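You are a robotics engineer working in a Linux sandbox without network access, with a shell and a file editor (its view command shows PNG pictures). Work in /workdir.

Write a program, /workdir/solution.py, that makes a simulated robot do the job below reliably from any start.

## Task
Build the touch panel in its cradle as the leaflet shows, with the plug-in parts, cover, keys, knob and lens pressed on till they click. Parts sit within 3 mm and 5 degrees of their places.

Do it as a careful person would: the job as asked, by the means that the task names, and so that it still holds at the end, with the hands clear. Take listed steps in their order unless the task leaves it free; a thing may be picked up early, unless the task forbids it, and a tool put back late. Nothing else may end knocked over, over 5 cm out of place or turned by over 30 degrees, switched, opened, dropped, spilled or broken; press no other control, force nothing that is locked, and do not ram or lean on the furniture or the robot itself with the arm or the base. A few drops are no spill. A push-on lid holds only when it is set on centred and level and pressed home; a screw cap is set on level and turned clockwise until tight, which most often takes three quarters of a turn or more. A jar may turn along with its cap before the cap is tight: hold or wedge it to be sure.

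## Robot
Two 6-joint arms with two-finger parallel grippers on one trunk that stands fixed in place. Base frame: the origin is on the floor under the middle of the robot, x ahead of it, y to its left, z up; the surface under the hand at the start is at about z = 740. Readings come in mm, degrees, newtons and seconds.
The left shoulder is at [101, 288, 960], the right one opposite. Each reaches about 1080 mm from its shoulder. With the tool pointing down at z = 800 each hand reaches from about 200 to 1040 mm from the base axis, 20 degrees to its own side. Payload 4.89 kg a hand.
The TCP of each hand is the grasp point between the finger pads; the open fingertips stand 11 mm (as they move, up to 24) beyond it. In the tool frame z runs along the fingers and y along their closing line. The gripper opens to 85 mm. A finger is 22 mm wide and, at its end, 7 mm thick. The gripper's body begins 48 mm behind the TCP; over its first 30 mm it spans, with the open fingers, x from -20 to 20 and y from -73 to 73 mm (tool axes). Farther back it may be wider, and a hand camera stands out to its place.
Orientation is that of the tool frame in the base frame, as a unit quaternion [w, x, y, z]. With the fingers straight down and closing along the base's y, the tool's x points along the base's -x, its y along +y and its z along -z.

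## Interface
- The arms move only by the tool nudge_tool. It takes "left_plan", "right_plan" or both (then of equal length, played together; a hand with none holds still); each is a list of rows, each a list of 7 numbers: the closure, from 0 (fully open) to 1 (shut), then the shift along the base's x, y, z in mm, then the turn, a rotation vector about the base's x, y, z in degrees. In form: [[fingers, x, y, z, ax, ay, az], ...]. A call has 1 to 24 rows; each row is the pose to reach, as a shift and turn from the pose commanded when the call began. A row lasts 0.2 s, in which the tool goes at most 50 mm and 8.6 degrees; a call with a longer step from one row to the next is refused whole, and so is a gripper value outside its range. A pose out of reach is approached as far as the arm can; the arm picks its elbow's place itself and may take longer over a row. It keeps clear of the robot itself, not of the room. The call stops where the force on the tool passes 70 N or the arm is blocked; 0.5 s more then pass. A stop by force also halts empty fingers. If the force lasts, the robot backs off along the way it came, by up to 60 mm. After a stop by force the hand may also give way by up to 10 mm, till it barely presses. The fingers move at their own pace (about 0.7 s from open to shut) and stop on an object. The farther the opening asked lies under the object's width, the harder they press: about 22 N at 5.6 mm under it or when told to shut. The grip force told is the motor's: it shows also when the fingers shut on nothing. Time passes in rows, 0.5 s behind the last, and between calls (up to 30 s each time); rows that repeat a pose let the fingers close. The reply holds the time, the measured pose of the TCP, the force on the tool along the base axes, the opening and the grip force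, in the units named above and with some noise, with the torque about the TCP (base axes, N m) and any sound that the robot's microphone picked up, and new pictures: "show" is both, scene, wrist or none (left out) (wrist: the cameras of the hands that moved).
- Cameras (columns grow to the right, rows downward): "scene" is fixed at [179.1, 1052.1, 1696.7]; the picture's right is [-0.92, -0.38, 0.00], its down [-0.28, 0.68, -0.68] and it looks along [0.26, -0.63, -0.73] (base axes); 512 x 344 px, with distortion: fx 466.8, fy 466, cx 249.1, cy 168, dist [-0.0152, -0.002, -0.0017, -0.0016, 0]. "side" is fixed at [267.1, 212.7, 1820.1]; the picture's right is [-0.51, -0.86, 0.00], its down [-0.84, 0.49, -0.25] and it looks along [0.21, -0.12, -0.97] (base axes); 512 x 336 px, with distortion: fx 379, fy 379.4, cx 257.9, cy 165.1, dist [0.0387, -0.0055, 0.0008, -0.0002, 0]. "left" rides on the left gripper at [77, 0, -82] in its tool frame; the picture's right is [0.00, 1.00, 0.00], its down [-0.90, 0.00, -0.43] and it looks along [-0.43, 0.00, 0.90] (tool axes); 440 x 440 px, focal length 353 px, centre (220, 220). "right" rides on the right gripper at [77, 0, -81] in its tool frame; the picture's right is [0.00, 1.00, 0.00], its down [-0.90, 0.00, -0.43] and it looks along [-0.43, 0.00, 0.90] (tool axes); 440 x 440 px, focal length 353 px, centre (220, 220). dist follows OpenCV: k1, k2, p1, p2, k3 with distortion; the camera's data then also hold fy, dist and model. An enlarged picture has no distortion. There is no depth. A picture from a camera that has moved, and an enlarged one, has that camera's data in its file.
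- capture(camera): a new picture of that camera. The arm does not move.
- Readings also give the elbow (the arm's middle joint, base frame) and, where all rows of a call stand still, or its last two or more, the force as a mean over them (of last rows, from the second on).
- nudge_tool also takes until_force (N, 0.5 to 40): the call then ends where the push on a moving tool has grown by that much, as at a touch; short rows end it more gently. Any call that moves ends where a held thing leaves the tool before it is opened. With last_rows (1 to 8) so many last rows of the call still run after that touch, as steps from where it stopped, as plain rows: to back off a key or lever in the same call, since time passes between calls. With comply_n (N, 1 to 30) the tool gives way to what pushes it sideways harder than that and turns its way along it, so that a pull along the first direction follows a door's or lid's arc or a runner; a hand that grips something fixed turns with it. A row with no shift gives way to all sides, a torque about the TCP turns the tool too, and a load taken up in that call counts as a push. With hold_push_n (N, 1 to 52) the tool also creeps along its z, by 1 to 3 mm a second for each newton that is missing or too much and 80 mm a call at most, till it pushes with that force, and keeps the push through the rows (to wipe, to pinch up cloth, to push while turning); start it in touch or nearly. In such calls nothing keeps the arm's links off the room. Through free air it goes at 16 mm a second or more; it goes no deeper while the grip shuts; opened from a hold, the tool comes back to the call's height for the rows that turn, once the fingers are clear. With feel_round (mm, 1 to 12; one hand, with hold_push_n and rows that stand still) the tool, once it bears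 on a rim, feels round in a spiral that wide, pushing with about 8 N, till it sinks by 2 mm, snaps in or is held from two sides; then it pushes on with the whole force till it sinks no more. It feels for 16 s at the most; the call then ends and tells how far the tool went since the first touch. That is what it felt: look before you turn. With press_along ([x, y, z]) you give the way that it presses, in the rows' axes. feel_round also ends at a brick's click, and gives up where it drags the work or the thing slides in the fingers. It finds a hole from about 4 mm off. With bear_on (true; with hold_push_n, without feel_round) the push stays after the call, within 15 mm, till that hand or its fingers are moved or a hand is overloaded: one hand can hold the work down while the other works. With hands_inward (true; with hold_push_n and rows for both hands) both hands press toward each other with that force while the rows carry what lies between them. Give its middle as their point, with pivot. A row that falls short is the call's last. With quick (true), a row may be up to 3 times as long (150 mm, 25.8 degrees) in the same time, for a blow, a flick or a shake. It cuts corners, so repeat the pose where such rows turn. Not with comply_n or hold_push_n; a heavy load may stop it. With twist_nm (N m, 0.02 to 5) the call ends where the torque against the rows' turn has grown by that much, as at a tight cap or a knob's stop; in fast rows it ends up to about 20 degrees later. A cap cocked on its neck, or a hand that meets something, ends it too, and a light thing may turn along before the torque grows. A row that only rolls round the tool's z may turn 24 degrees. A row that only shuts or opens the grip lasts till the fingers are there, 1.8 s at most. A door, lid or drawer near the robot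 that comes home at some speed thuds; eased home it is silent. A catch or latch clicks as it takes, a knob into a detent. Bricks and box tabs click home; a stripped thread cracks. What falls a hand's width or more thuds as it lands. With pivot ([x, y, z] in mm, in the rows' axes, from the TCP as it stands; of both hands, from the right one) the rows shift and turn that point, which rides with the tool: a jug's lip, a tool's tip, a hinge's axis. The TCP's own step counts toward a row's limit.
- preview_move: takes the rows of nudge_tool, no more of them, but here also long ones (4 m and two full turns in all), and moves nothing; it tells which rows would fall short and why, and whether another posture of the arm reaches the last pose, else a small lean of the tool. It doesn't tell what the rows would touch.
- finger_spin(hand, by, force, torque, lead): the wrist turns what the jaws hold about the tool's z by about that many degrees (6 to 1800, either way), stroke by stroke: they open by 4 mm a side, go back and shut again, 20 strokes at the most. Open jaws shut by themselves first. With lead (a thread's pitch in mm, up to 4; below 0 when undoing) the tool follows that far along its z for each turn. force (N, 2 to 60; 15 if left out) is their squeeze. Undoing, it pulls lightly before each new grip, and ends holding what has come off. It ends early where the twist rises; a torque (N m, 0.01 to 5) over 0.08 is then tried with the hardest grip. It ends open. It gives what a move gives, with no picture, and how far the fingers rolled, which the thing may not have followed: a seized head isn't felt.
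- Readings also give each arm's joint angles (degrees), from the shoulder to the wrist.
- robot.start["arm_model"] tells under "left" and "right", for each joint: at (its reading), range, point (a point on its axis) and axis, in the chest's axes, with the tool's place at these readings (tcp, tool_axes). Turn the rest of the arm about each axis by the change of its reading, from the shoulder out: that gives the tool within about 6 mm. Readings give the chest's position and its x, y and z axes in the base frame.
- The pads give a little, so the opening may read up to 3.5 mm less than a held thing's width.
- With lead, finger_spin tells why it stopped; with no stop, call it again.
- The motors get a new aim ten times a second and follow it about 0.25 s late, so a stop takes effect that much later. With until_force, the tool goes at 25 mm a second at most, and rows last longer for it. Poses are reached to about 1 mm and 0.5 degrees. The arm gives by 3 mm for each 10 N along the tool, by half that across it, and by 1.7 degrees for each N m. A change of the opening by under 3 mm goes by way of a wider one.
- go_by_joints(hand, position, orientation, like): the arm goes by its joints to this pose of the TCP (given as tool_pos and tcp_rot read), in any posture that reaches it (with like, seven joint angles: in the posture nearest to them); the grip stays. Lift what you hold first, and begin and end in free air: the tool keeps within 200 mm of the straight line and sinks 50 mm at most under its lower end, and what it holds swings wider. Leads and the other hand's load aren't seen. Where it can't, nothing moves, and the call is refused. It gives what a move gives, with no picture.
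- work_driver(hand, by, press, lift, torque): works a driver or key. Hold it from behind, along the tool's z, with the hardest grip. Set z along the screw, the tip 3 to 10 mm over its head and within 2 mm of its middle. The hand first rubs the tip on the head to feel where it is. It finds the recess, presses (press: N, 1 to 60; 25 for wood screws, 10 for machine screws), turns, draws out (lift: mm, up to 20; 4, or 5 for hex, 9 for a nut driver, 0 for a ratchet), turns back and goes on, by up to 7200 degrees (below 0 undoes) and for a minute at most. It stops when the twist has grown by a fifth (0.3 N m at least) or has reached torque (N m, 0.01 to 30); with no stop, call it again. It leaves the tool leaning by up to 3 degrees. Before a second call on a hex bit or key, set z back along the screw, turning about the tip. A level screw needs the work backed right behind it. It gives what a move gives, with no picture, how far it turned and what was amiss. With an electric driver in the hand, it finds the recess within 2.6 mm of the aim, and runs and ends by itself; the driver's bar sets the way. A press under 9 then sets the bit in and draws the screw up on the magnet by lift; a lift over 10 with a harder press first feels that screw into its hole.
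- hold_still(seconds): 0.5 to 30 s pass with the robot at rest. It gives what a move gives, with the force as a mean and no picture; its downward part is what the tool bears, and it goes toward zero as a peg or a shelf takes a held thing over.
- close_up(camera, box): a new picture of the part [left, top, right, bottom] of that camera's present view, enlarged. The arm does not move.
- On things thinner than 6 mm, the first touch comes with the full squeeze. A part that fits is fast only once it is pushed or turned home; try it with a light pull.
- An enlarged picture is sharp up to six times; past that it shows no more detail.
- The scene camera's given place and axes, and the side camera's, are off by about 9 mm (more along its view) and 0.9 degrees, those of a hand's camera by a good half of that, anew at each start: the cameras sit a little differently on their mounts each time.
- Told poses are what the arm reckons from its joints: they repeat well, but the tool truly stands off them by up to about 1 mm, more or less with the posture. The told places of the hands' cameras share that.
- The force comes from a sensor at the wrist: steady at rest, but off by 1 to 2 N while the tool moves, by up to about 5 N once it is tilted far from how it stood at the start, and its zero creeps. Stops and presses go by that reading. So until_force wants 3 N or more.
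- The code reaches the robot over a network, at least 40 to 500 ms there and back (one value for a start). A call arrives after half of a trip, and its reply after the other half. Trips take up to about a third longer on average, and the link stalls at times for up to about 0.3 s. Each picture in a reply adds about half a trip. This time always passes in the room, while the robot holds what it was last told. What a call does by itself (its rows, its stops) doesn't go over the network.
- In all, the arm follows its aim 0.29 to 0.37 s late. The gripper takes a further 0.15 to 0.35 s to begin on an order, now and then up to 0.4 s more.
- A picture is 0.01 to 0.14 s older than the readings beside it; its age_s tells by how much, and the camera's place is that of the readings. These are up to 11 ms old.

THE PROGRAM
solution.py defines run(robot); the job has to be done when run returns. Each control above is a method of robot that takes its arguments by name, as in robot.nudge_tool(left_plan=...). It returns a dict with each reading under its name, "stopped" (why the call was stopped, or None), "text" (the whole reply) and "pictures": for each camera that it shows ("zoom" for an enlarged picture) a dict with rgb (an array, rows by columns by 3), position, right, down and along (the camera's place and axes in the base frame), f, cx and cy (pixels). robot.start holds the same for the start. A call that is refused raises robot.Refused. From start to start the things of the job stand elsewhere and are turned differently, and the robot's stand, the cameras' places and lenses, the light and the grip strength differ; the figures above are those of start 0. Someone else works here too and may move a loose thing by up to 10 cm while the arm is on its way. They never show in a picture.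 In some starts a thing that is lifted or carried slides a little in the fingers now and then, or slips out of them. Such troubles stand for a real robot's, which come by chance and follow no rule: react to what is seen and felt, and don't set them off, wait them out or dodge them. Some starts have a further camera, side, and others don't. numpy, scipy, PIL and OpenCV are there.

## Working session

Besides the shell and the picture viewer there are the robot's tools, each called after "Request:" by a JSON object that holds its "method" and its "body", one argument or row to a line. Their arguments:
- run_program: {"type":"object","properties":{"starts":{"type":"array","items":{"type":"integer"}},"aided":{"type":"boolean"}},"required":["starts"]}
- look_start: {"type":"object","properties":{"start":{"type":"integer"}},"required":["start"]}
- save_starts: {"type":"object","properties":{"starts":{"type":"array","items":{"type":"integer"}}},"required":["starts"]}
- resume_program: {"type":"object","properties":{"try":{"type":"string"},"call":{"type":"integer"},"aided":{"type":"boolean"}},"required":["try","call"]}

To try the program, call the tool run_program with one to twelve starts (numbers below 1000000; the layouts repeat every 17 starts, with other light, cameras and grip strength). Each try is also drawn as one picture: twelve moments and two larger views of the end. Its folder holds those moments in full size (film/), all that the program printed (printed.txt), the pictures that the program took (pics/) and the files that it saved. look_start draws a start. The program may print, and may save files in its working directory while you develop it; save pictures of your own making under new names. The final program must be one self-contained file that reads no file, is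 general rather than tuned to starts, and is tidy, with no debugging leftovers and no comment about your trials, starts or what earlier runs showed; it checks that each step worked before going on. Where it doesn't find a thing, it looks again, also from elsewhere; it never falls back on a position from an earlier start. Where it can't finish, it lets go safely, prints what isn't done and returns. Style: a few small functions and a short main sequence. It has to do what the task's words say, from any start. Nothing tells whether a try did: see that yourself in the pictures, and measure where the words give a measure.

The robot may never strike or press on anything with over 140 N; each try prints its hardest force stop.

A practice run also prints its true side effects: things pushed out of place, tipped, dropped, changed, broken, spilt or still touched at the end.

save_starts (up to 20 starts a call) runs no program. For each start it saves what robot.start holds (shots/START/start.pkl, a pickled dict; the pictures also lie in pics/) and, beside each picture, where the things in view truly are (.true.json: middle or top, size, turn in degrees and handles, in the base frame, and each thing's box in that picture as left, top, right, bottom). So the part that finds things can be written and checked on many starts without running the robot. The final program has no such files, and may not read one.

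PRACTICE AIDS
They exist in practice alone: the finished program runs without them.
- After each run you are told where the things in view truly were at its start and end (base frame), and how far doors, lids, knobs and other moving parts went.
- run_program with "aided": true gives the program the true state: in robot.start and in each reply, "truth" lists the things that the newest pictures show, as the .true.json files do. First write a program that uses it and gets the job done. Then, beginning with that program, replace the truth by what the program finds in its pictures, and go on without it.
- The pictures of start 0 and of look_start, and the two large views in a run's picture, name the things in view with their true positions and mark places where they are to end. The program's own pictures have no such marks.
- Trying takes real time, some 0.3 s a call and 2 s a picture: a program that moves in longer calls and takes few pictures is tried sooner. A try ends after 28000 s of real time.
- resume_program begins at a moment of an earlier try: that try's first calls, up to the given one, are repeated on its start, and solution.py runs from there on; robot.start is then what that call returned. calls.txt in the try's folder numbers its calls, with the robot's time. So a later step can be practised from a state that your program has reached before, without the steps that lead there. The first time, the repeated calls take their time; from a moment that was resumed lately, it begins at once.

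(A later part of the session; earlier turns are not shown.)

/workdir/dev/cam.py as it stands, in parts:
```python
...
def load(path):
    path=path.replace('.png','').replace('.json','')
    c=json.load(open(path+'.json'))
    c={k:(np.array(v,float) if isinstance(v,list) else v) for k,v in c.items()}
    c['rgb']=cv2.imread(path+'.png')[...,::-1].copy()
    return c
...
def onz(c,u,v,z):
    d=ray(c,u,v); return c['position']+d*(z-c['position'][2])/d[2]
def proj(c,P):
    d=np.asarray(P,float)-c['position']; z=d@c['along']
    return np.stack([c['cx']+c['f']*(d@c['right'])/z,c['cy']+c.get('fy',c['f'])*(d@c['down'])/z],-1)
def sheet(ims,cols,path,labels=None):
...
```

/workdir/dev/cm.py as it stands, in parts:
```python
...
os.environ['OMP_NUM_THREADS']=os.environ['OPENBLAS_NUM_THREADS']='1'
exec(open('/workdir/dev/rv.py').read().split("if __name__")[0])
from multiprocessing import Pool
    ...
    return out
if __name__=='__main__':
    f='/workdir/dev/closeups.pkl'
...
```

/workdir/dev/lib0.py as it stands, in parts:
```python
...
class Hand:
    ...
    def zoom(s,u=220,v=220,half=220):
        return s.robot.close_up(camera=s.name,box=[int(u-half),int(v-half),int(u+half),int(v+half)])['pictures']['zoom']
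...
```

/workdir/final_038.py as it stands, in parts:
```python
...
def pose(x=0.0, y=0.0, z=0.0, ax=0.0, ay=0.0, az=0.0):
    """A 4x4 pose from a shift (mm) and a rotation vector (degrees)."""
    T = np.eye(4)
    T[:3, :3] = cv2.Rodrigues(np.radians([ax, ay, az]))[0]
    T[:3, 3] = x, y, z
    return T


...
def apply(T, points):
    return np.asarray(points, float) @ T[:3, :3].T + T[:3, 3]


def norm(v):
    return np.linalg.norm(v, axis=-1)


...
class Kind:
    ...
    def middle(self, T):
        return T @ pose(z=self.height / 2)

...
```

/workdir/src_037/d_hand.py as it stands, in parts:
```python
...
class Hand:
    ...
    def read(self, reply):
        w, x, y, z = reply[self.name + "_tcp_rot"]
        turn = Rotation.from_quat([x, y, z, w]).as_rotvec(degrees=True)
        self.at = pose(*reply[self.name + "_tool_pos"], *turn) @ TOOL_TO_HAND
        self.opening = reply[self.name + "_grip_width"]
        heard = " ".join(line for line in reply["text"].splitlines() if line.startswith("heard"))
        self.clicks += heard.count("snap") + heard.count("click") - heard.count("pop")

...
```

View /workdir/view/tops.png

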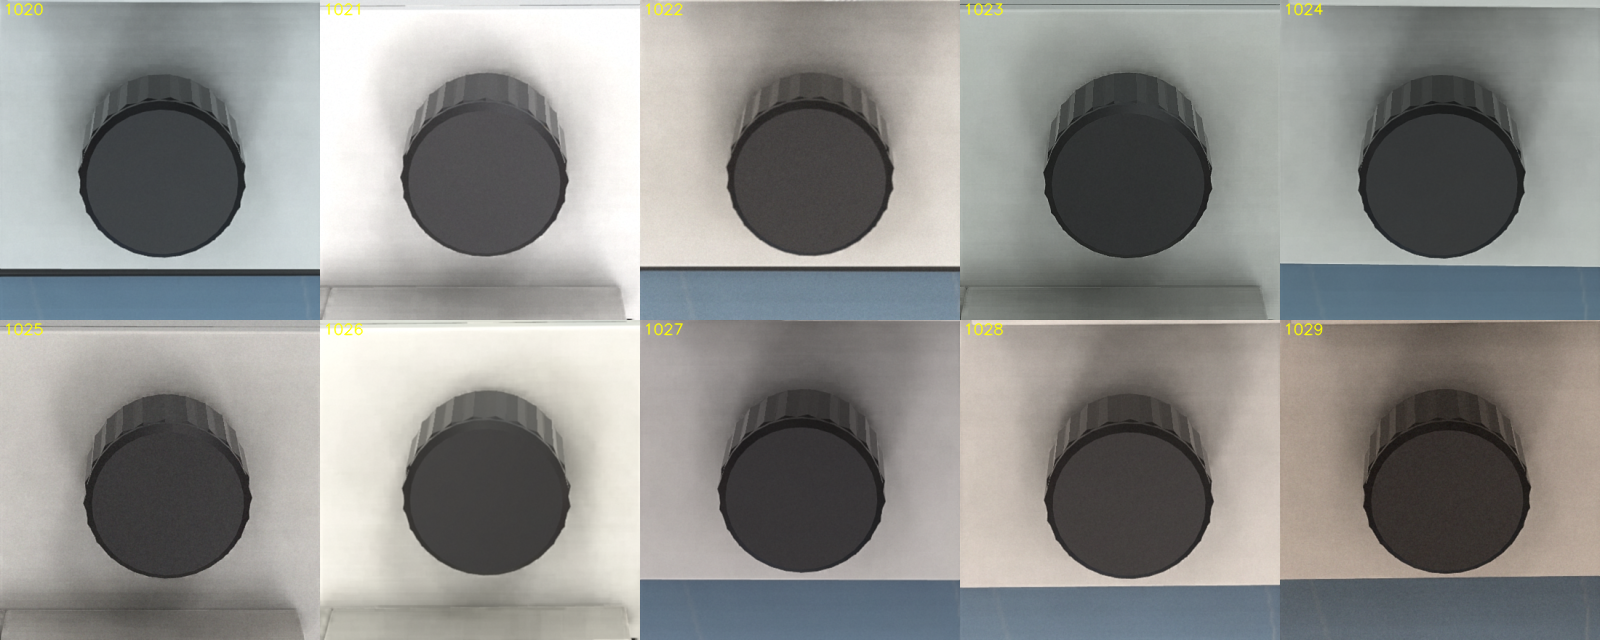

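View /workdir/view/opens.png

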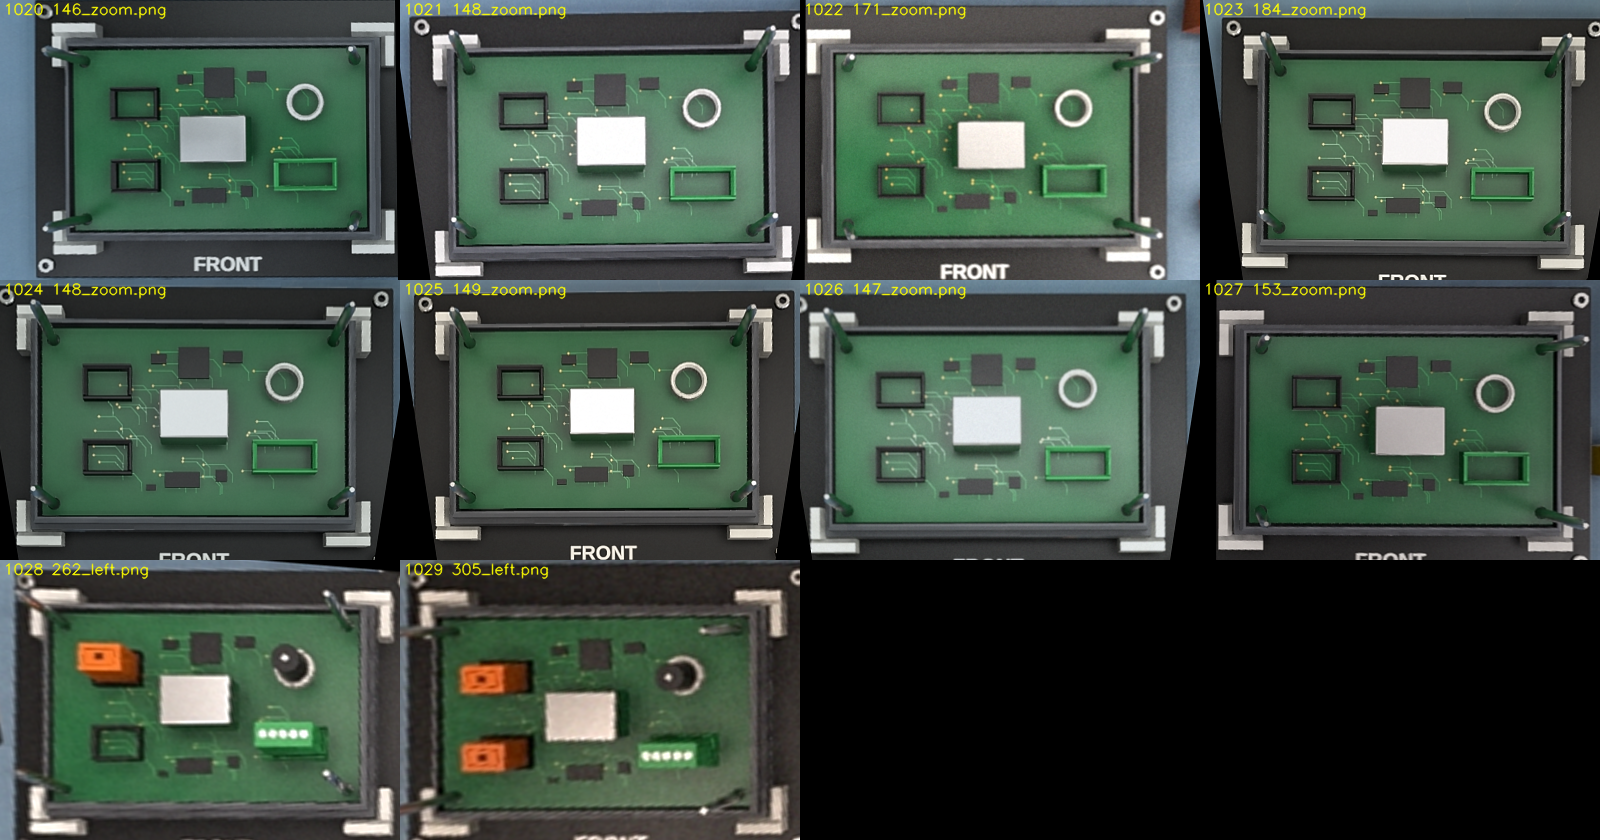

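```bash
cd /workdir && grep -n "^STEPS" -B3 -A22 solution.py && grep -n "^def sits_right" -A22 solution.py && grep -n "^def secure" -A32 solution.py && grep -n "^def put_in" -A50 solution.py; head -c 900 runs/038_start1021/calls.txt; grep -c -i click runs/038_start*/calls.txt
```

```text
299-    entry: float            # how far over its seat it first meets something
300-
301-
302:STEPS = [
303-    Step(SHELL, CRADLE, pose(0, 0, 10), 7),
304-    Step(BOARD, SHELL, pose(0, 0, 10), 33),
305-    Step(BUZZER, BOARD, pose(*BUZZER_SOCKET, 1.6), 4),
306-    Step(TERMINAL, BOARD, pose(*TERMINAL_SOCKET, 1.6), 5),
307-    *[Step(RELAY, BOARD, pose(*at, 1.6), 5) for at in RELAY_SOCKETS],
308-    *[Step(SPACER, SHELL, pose(*at, 11.6), 31.4) for at in POSTS[[1, 0, 2, 3]]],
309-    Step(CARRIER, SHELL, pose(0, 0, 34), 9),
310-    Step(DISPLAY, CARRIER, pose(*WINDOW, 2.8), 9),
311-    Step(GLASS, CARRIER, pose(*WINDOW, 9.6), 3),
312-    Step(COVER, SHELL, pose(0, 0, 8), 38),
313-    *[Step(KEYS[colour], COVER, pose(*at, 37.4), 5) for colour, at in KEY_HOLES.items()],
314-    Step(LENS, COVER, pose(*LENS_HOLE, 37.4), 5),
315-    Step(KNOB, COVER, pose(*SHAFT, 44.4), 9.5),
316-]
317-
318-
319-def tip_reach(opening):
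320-    """How far the fingertips stand beyond the TCP at this opening."""
321-    return np.interp(opening, [0, 13, 25, 43, 54, 64, 75, 85],
322-                     [23.9, 24.3, 24.0, 22.2, 20.3, 17.9, 14.6, 10.9])
323-
324-
1446:def sits_right(bench, step):
1447-    """Checks a part in its seat. The glass has low guides: a small spiral drops it in where it rides on one."""
1448-    if step.kind is GLASS:
1449-        target = bench.target(step)
1450-        spiral = np.concatenate([outline(d, 0)[::2] for d in (7.5, 3.5, 1.5)])
1451-        if abs(rub(bench.hand, GLASS, target, [spiral]) - GLASS.shape.heights(target).max()) > 1.8:
1452-            return False
1453-    return seen_in_place(bench, step) or step.kind.clicks
1454-
1455-
1456-def secure(bench, steps):
1457-    """Presses the parts again, if one was heard to come loose, till it clicks back."""
1458-    hand = bench.hand
1459-    closed = steps[-1].host is COVER or steps[-1].kind is COVER
1460-    exposed = [s for s in steps if s.kind.clicks and (s.host is not BOARD) == closed]
1461-    for lift, step in product((0, 4), sorted(exposed[::-1], key=lambda s: s.kind is not COVER)):
1462-        if bench.missing_clicks(steps) <= 0:
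1463-            break
1464-        grip = step.kind.grips[0]
1465-        at = min((hand_on(bench.target(step), grip, flip) for flip in (0, 180)), key=lambda H: abs(hand.twist(H)))
1466-        hand.go(at_travel(at), raised(at, 16), opening=grip[4] + 8, rest=2)
1467-        hand.settle(raised(at, 16))
1468-        hand.push_down(14, 4, 3)
1456:def secure(bench, steps):
1457-    """Presses the parts again, if one was heard to come loose, till it clicks back."""
1458-    hand = bench.hand
1459-    closed = steps[-1].host is COVER or steps[-1].kind is COVER
1460-    exposed = [s for s in steps if s.kind.clicks and (s.host is not BOARD) == closed]
1461-    for lift, step in product((0, 4), sorted(exposed[::-1], key=lambda s: s.kind is not COVER)):
1462-        if bench.missing_clicks(steps) <= 0:
1463-            break
1464-        grip = step.kind.grips[0]
1465-        at = min((hand_on(bench.target(step), grip, flip) for flip in (0, 180)), key=lambda H: abs(hand.twist(H)))
1466-        hand.go(at_travel(at), raised(at, 16), opening=grip[4] + 8, rest=2)
1467-        hand.settle(raised(at, 16))
1468-        hand.push_down(14, 4, 3)
1469-        hand.set_opening(grip[4] - 12)
1470-        hand.go(raised(hand.aim, lift), pace=1)
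1471-        press_home(hand, step, raised(at, 2))
1472-        release(hand)
1473-    if bench.missing_clicks(steps) > 0:
1474-        raise DeadEnd("something came loose and doesn't click back")
1475-    return True
1476-
1477-
1478-# ---------------------------------------------------------------- the job
1479-
1480-def hemmed_in(bench, kind, T, grasp):
1481-    """Tells if a part has to be drawn clear before the fingers can get a hold of it."""
1482-    if bench.in_cradle(T):
1483-        return kind.small and (bench.overlap(grasp.at, grasp.opening) > 2 or len(bench.misses) > 1)
1484-    if kind in (DISPLAY, GLASS):
1485-        return grasp.cost > 3.5 or tip_level(inv(grasp.load.held), grasp.load.width) > kind.height - 3.6
1486-    return kind.small and grasp.cost > 5 and len(bench.misses) % 3 == 2
1487-
1488-
1411:def put_in(bench, step, place):
1412-    """Lines the part up with its seat in one picture and lowers it, again if it catches."""
1413-    hand, host = bench.hand, bench.host(step)
1414-    on_host = [(s.kind.shape, bench.target(s)) for s in bench.done if s.host is step.host]
1415-    carry(bench, place)
1416-    for nudge in ((0, 0), (0, 0), (1.2, 0), (-1.2, 0), (0, 1.2), (0, -1.2)):
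1417-        hand.go(raised(place @ inv(hand.load.held), step.entry + 9), pace=12, rest=2)
1418-        view = see_held(hand)
1419-        others = [(step.kind.shape, hand.at @ hand.load.held), *on_host]
1420-        seen = fit(step.host.shape, [view], host, (0.7, 0.7, 0.1, 0, 0, 0.1), place, others, CLOSE_FIT)
1421-        goal = seen @ inv(host) @ place @ inv(hand.load.held) @ pose(*nudge)
1422-        hand.settle(raised(goal, step.entry + 6))
1423-        if press_home(hand, step, goal):
1424-            return release(hand)
1425-    raise Setback("it doesn't go into its seat")
1426-
1427-
1428-def seen_in_place(bench, step):
1429-    """Looks at the seat, from several sides if need be; tells if the part sits right."""
1430-    hand, kind, target = bench.hand, step.kind, bench.target(step)
1431-    turn = 2 * kind.angular
1432-    bench.built[kind] = inv(hand.cradle) @ target
1433-    for side in (0, 70, -140):
1434-        view = hand.view_from_above(kind.middle(target), 200 if kind.small else 260, kind.radius + 12,
1435-                                    yaw_of(hand.aim) + side, 20)
1436-        T = fit(kind.shape, [view], target, (2, 2, 2, 1, 1, turn))
1437-        off = step_between(target, T)
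1438-        right, turned = (support(kind.shape, view, T @ pose(az=way)) for way in (0, 180))
1439-        shows = right + likeness(kind, view, T) > 0.85 and (right > turned or kind.symmetry < 360)
1440-        if shows and norm(off[:2]) < 2 and abs(off[2]) < 3 and norm(off[3:]) < 2.5:
1441-            bench.built[kind] = inv(hand.cradle) @ fit(kind.shape, [view], target, (2, 2, 0, 0, 0, turn))
1442-            return True
1443-    return False
1444-
1445-
1446-def sits_right(bench, step):
1447-    """Checks a part in its seat. The glass has low guides: a small spiral drops it in where it rides on one."""
1448-    if step.kind is GLASS:
1449-        target = bench.target(step)
1450-        spiral = np.concatenate([outline(d, 0)[::2] for d in (7.5, 3.5, 1.5)])
1451-        if abs(rub(bench.hand, GLASS, target, [spiral]) - GLASS.shape.heights(target).max()) > 1.8:
1452-            return False
1453-    return seen_in_place(bench, step) or step.kind.clicks
1454-
1455-
1456-def secure(bench, steps):
1457-    """Presses the parts again, if one was heard to come loose, till it clicks back."""
1458-    hand = bench.hand
1459-    closed = steps[-1].host is COVER or steps[-1].kind is COVER
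1460-    exposed = [s for s in steps if s.kind.clicks and (s.host is not BOARD) == closed]
1461-    for lift, step in product((0, 4), sorted(exposed[::-1], key=lambda s: s.kind is not COVER)):
1 3.8 s nudge_tool
2 5.5 s nudge_tool
3 5.6 s capture
4 8.2 s nudge_tool
5 8.3 s capture
6 10.6 s nudge_tool
7 10.8 s capture
8 13.3 s nudge_tool
9 13.5 s capture
10 15.6 s nudge_tool
11 17.7 s nudge_tool
12 17.8 s capture
13 20.3 s nudge_tool
14 20.5 s capture
15 23.0 s nudge_tool
16 23.1 s capture
17 25.5 s nudge_tool
18 25.6 s capture
19 28.1 s nudge_tool
20 28.3 s capture
21 30.8 s nudge_tool
22 31.0 s capture
23 36.4 s preview_move
24 41.1 s nudge_tool
25 41.2 s capture
26 41.5 s preview_move
27 43.3 s nudge_tool
28 43.5 s capture
29 43.7 s preview_move
30 46.8 s nudge_tool
31 46.9 s capture
32 47.1 s preview_move
33 50.2 s nudge_tool
34 50.3 s capture
35 50.6 s preview_move
36 55.6 s nudge_tool
37 58.1 s nudge_tool
38 58.2 s capture
39 58.5 s preview_move
40 61.5 s nudge_tool
41 61.6 s capture
42 66.3 s nudge_tool
43 69.9 s nudge_tool
44 71.3 s nudge_tool
45 75.6 s nudge_tool
46 75runs/038_start1020/calls.txt:0
runs/038_start1021/calls.txt:0
runs/038_start1022/calls.txt:0
runs/038_start1023/calls.txt:0
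runs/038_start1024/calls.txt:0
runs/038_start1025/calls.txt:0
runs/038_start1026/calls.txt:0
runs/038_start1027/calls.txt:0
runs/038_start1028/calls.txt:0
runs/038_start1029/calls.txt:0
```

```bash
cd /workdir && cat > dev/ends.py <<'P'
"""last close-up aimed at each seat, with the seat's true top marked"""
import sys,glob,re,json,numpy as np,cv2
sys.path[:0]=['/workdir/dev','/workdir']
from cam import *
import final_038 as S
def main(batch,centres):
    ims,lab=[],[]
    for s,(x,y) in centres.items():
        fs=sorted(glob.glob(f'/workdir/runs/{batch}_start{s}/pics/*zoom.json'),key=lambda f:int(re.findall(r'(\d+)_\w+\.json',f)[0]))
        cs=[{k:(np.array(v,float) if isinstance(v,list) else v) for k,v in json.load(open(f)).items()} for f in fs]
        at={S.CRADLE:S.pose(x,y,740,az=-90)}
        for st in S.STEPS:
            T=at[st.kind]=at[st.host]@list(vars(st).values())[2]
            if not(st.kind is S.SPACER or st.host is S.COVER): continue
            m=st.kind.middle(T)[:3,3];hit=None
            for f,c in zip(fs,cs):
                if np.linalg.norm(c['position']-m)>230 or np.linalg.norm(c['position']-m)<180: continue
                uv=proj(c,m);sc=c['f']/((m-c['position'])@c['along'])
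                w=cv2.imread(f.replace('json','png')).shape[0] if 0<uv.min() and uv.max()<2000 else 0
                if w and np.linalg.norm(uv-w/2)/sc<6: hit=f
            if hit is None: ims.append(np.zeros((130,130,3),np.uint8));lab.append('');continue
            c=load(hit);im=c['rgb'];u=proj(c,S.apply(T,np.array([[0,0,st.kind.height]]))[0])
            k=130/im.shape[0];im=cv2.resize(im,(130,130),interpolation=cv2.INTER_AREA)
            cv2.drawMarker(im,tuple(int(a) for a in u*k),(255,0,255),cv2.MARKER_CROSS,7)
            ims.append(im);lab.append(s if len(ims)%10==1 else '')
    sheet(ims,10,'/workdir/view/tops.png',lab)
if __name__=='__main__': main(sys.argv[1],eval(sys.argv[2]))
P
python dev/ends.py 038 "{1020:(560,100),1021:(610,0),1022:(660,50),1023:(510,0),1024:(460,100),1025:(710,50),1026:(610,50),1027:(560,100),1028:(610,150),1029:(610,150)}"
```

```text
(no output)
```

View /workdir/view/tops.png

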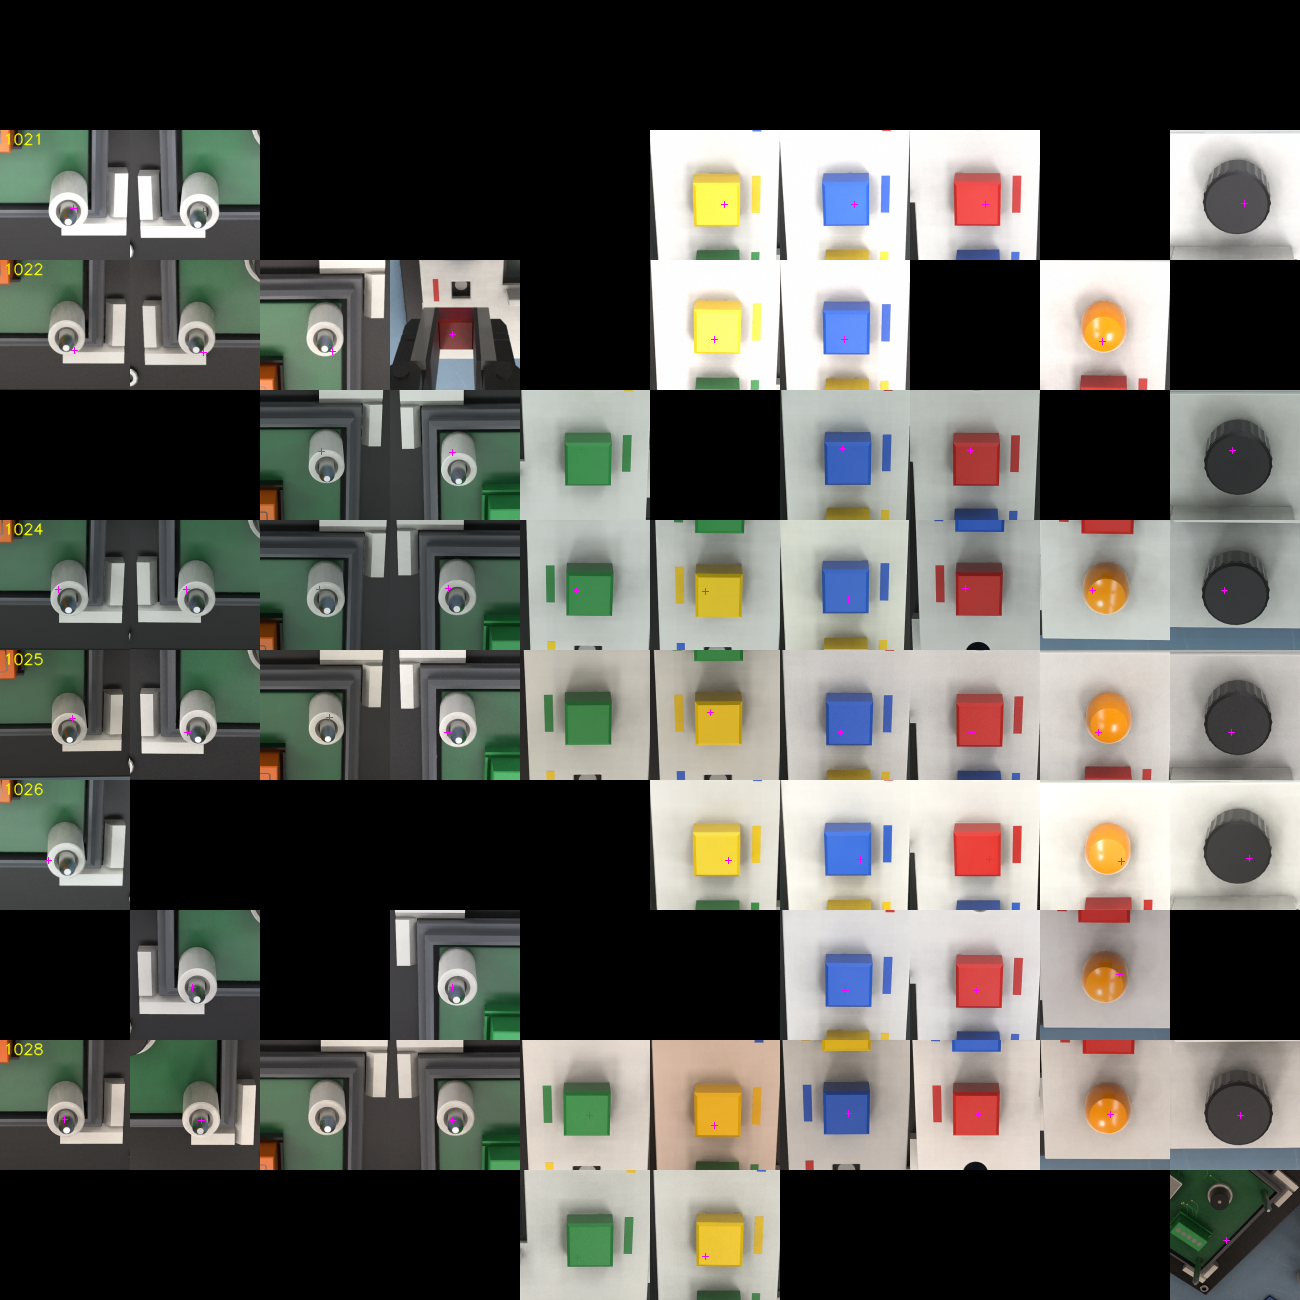

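```bash
cd /workdir && python - <<'P'
s=open('dev/ends.py').read()
s=s.replace("np.linalg.norm(uv-w/2)/sc<6: hit=f","np.linalg.norm(uv-w/2)/sc<13 and w/sc<2*(st.kind.radius+12)+6: hit=f")
s=s.replace("            cv2.drawMarker(im,tuple(int(a) for a in u*k),(255,0,255),cv2.MARKER_CROSS,7)\n","")
s=s.replace("130","110")
open('dev/ends.py','w').write(s)
P
python dev/ends.py 038 "{1020:(560,100),1021:(610,0),1022:(660,50),1023:(510,0),1024:(460,100),1025:(710,50),1026:(610,50),1027:(560,100),1028:(610,150),1029:(610,150)}"
```

```text
(no output)
```

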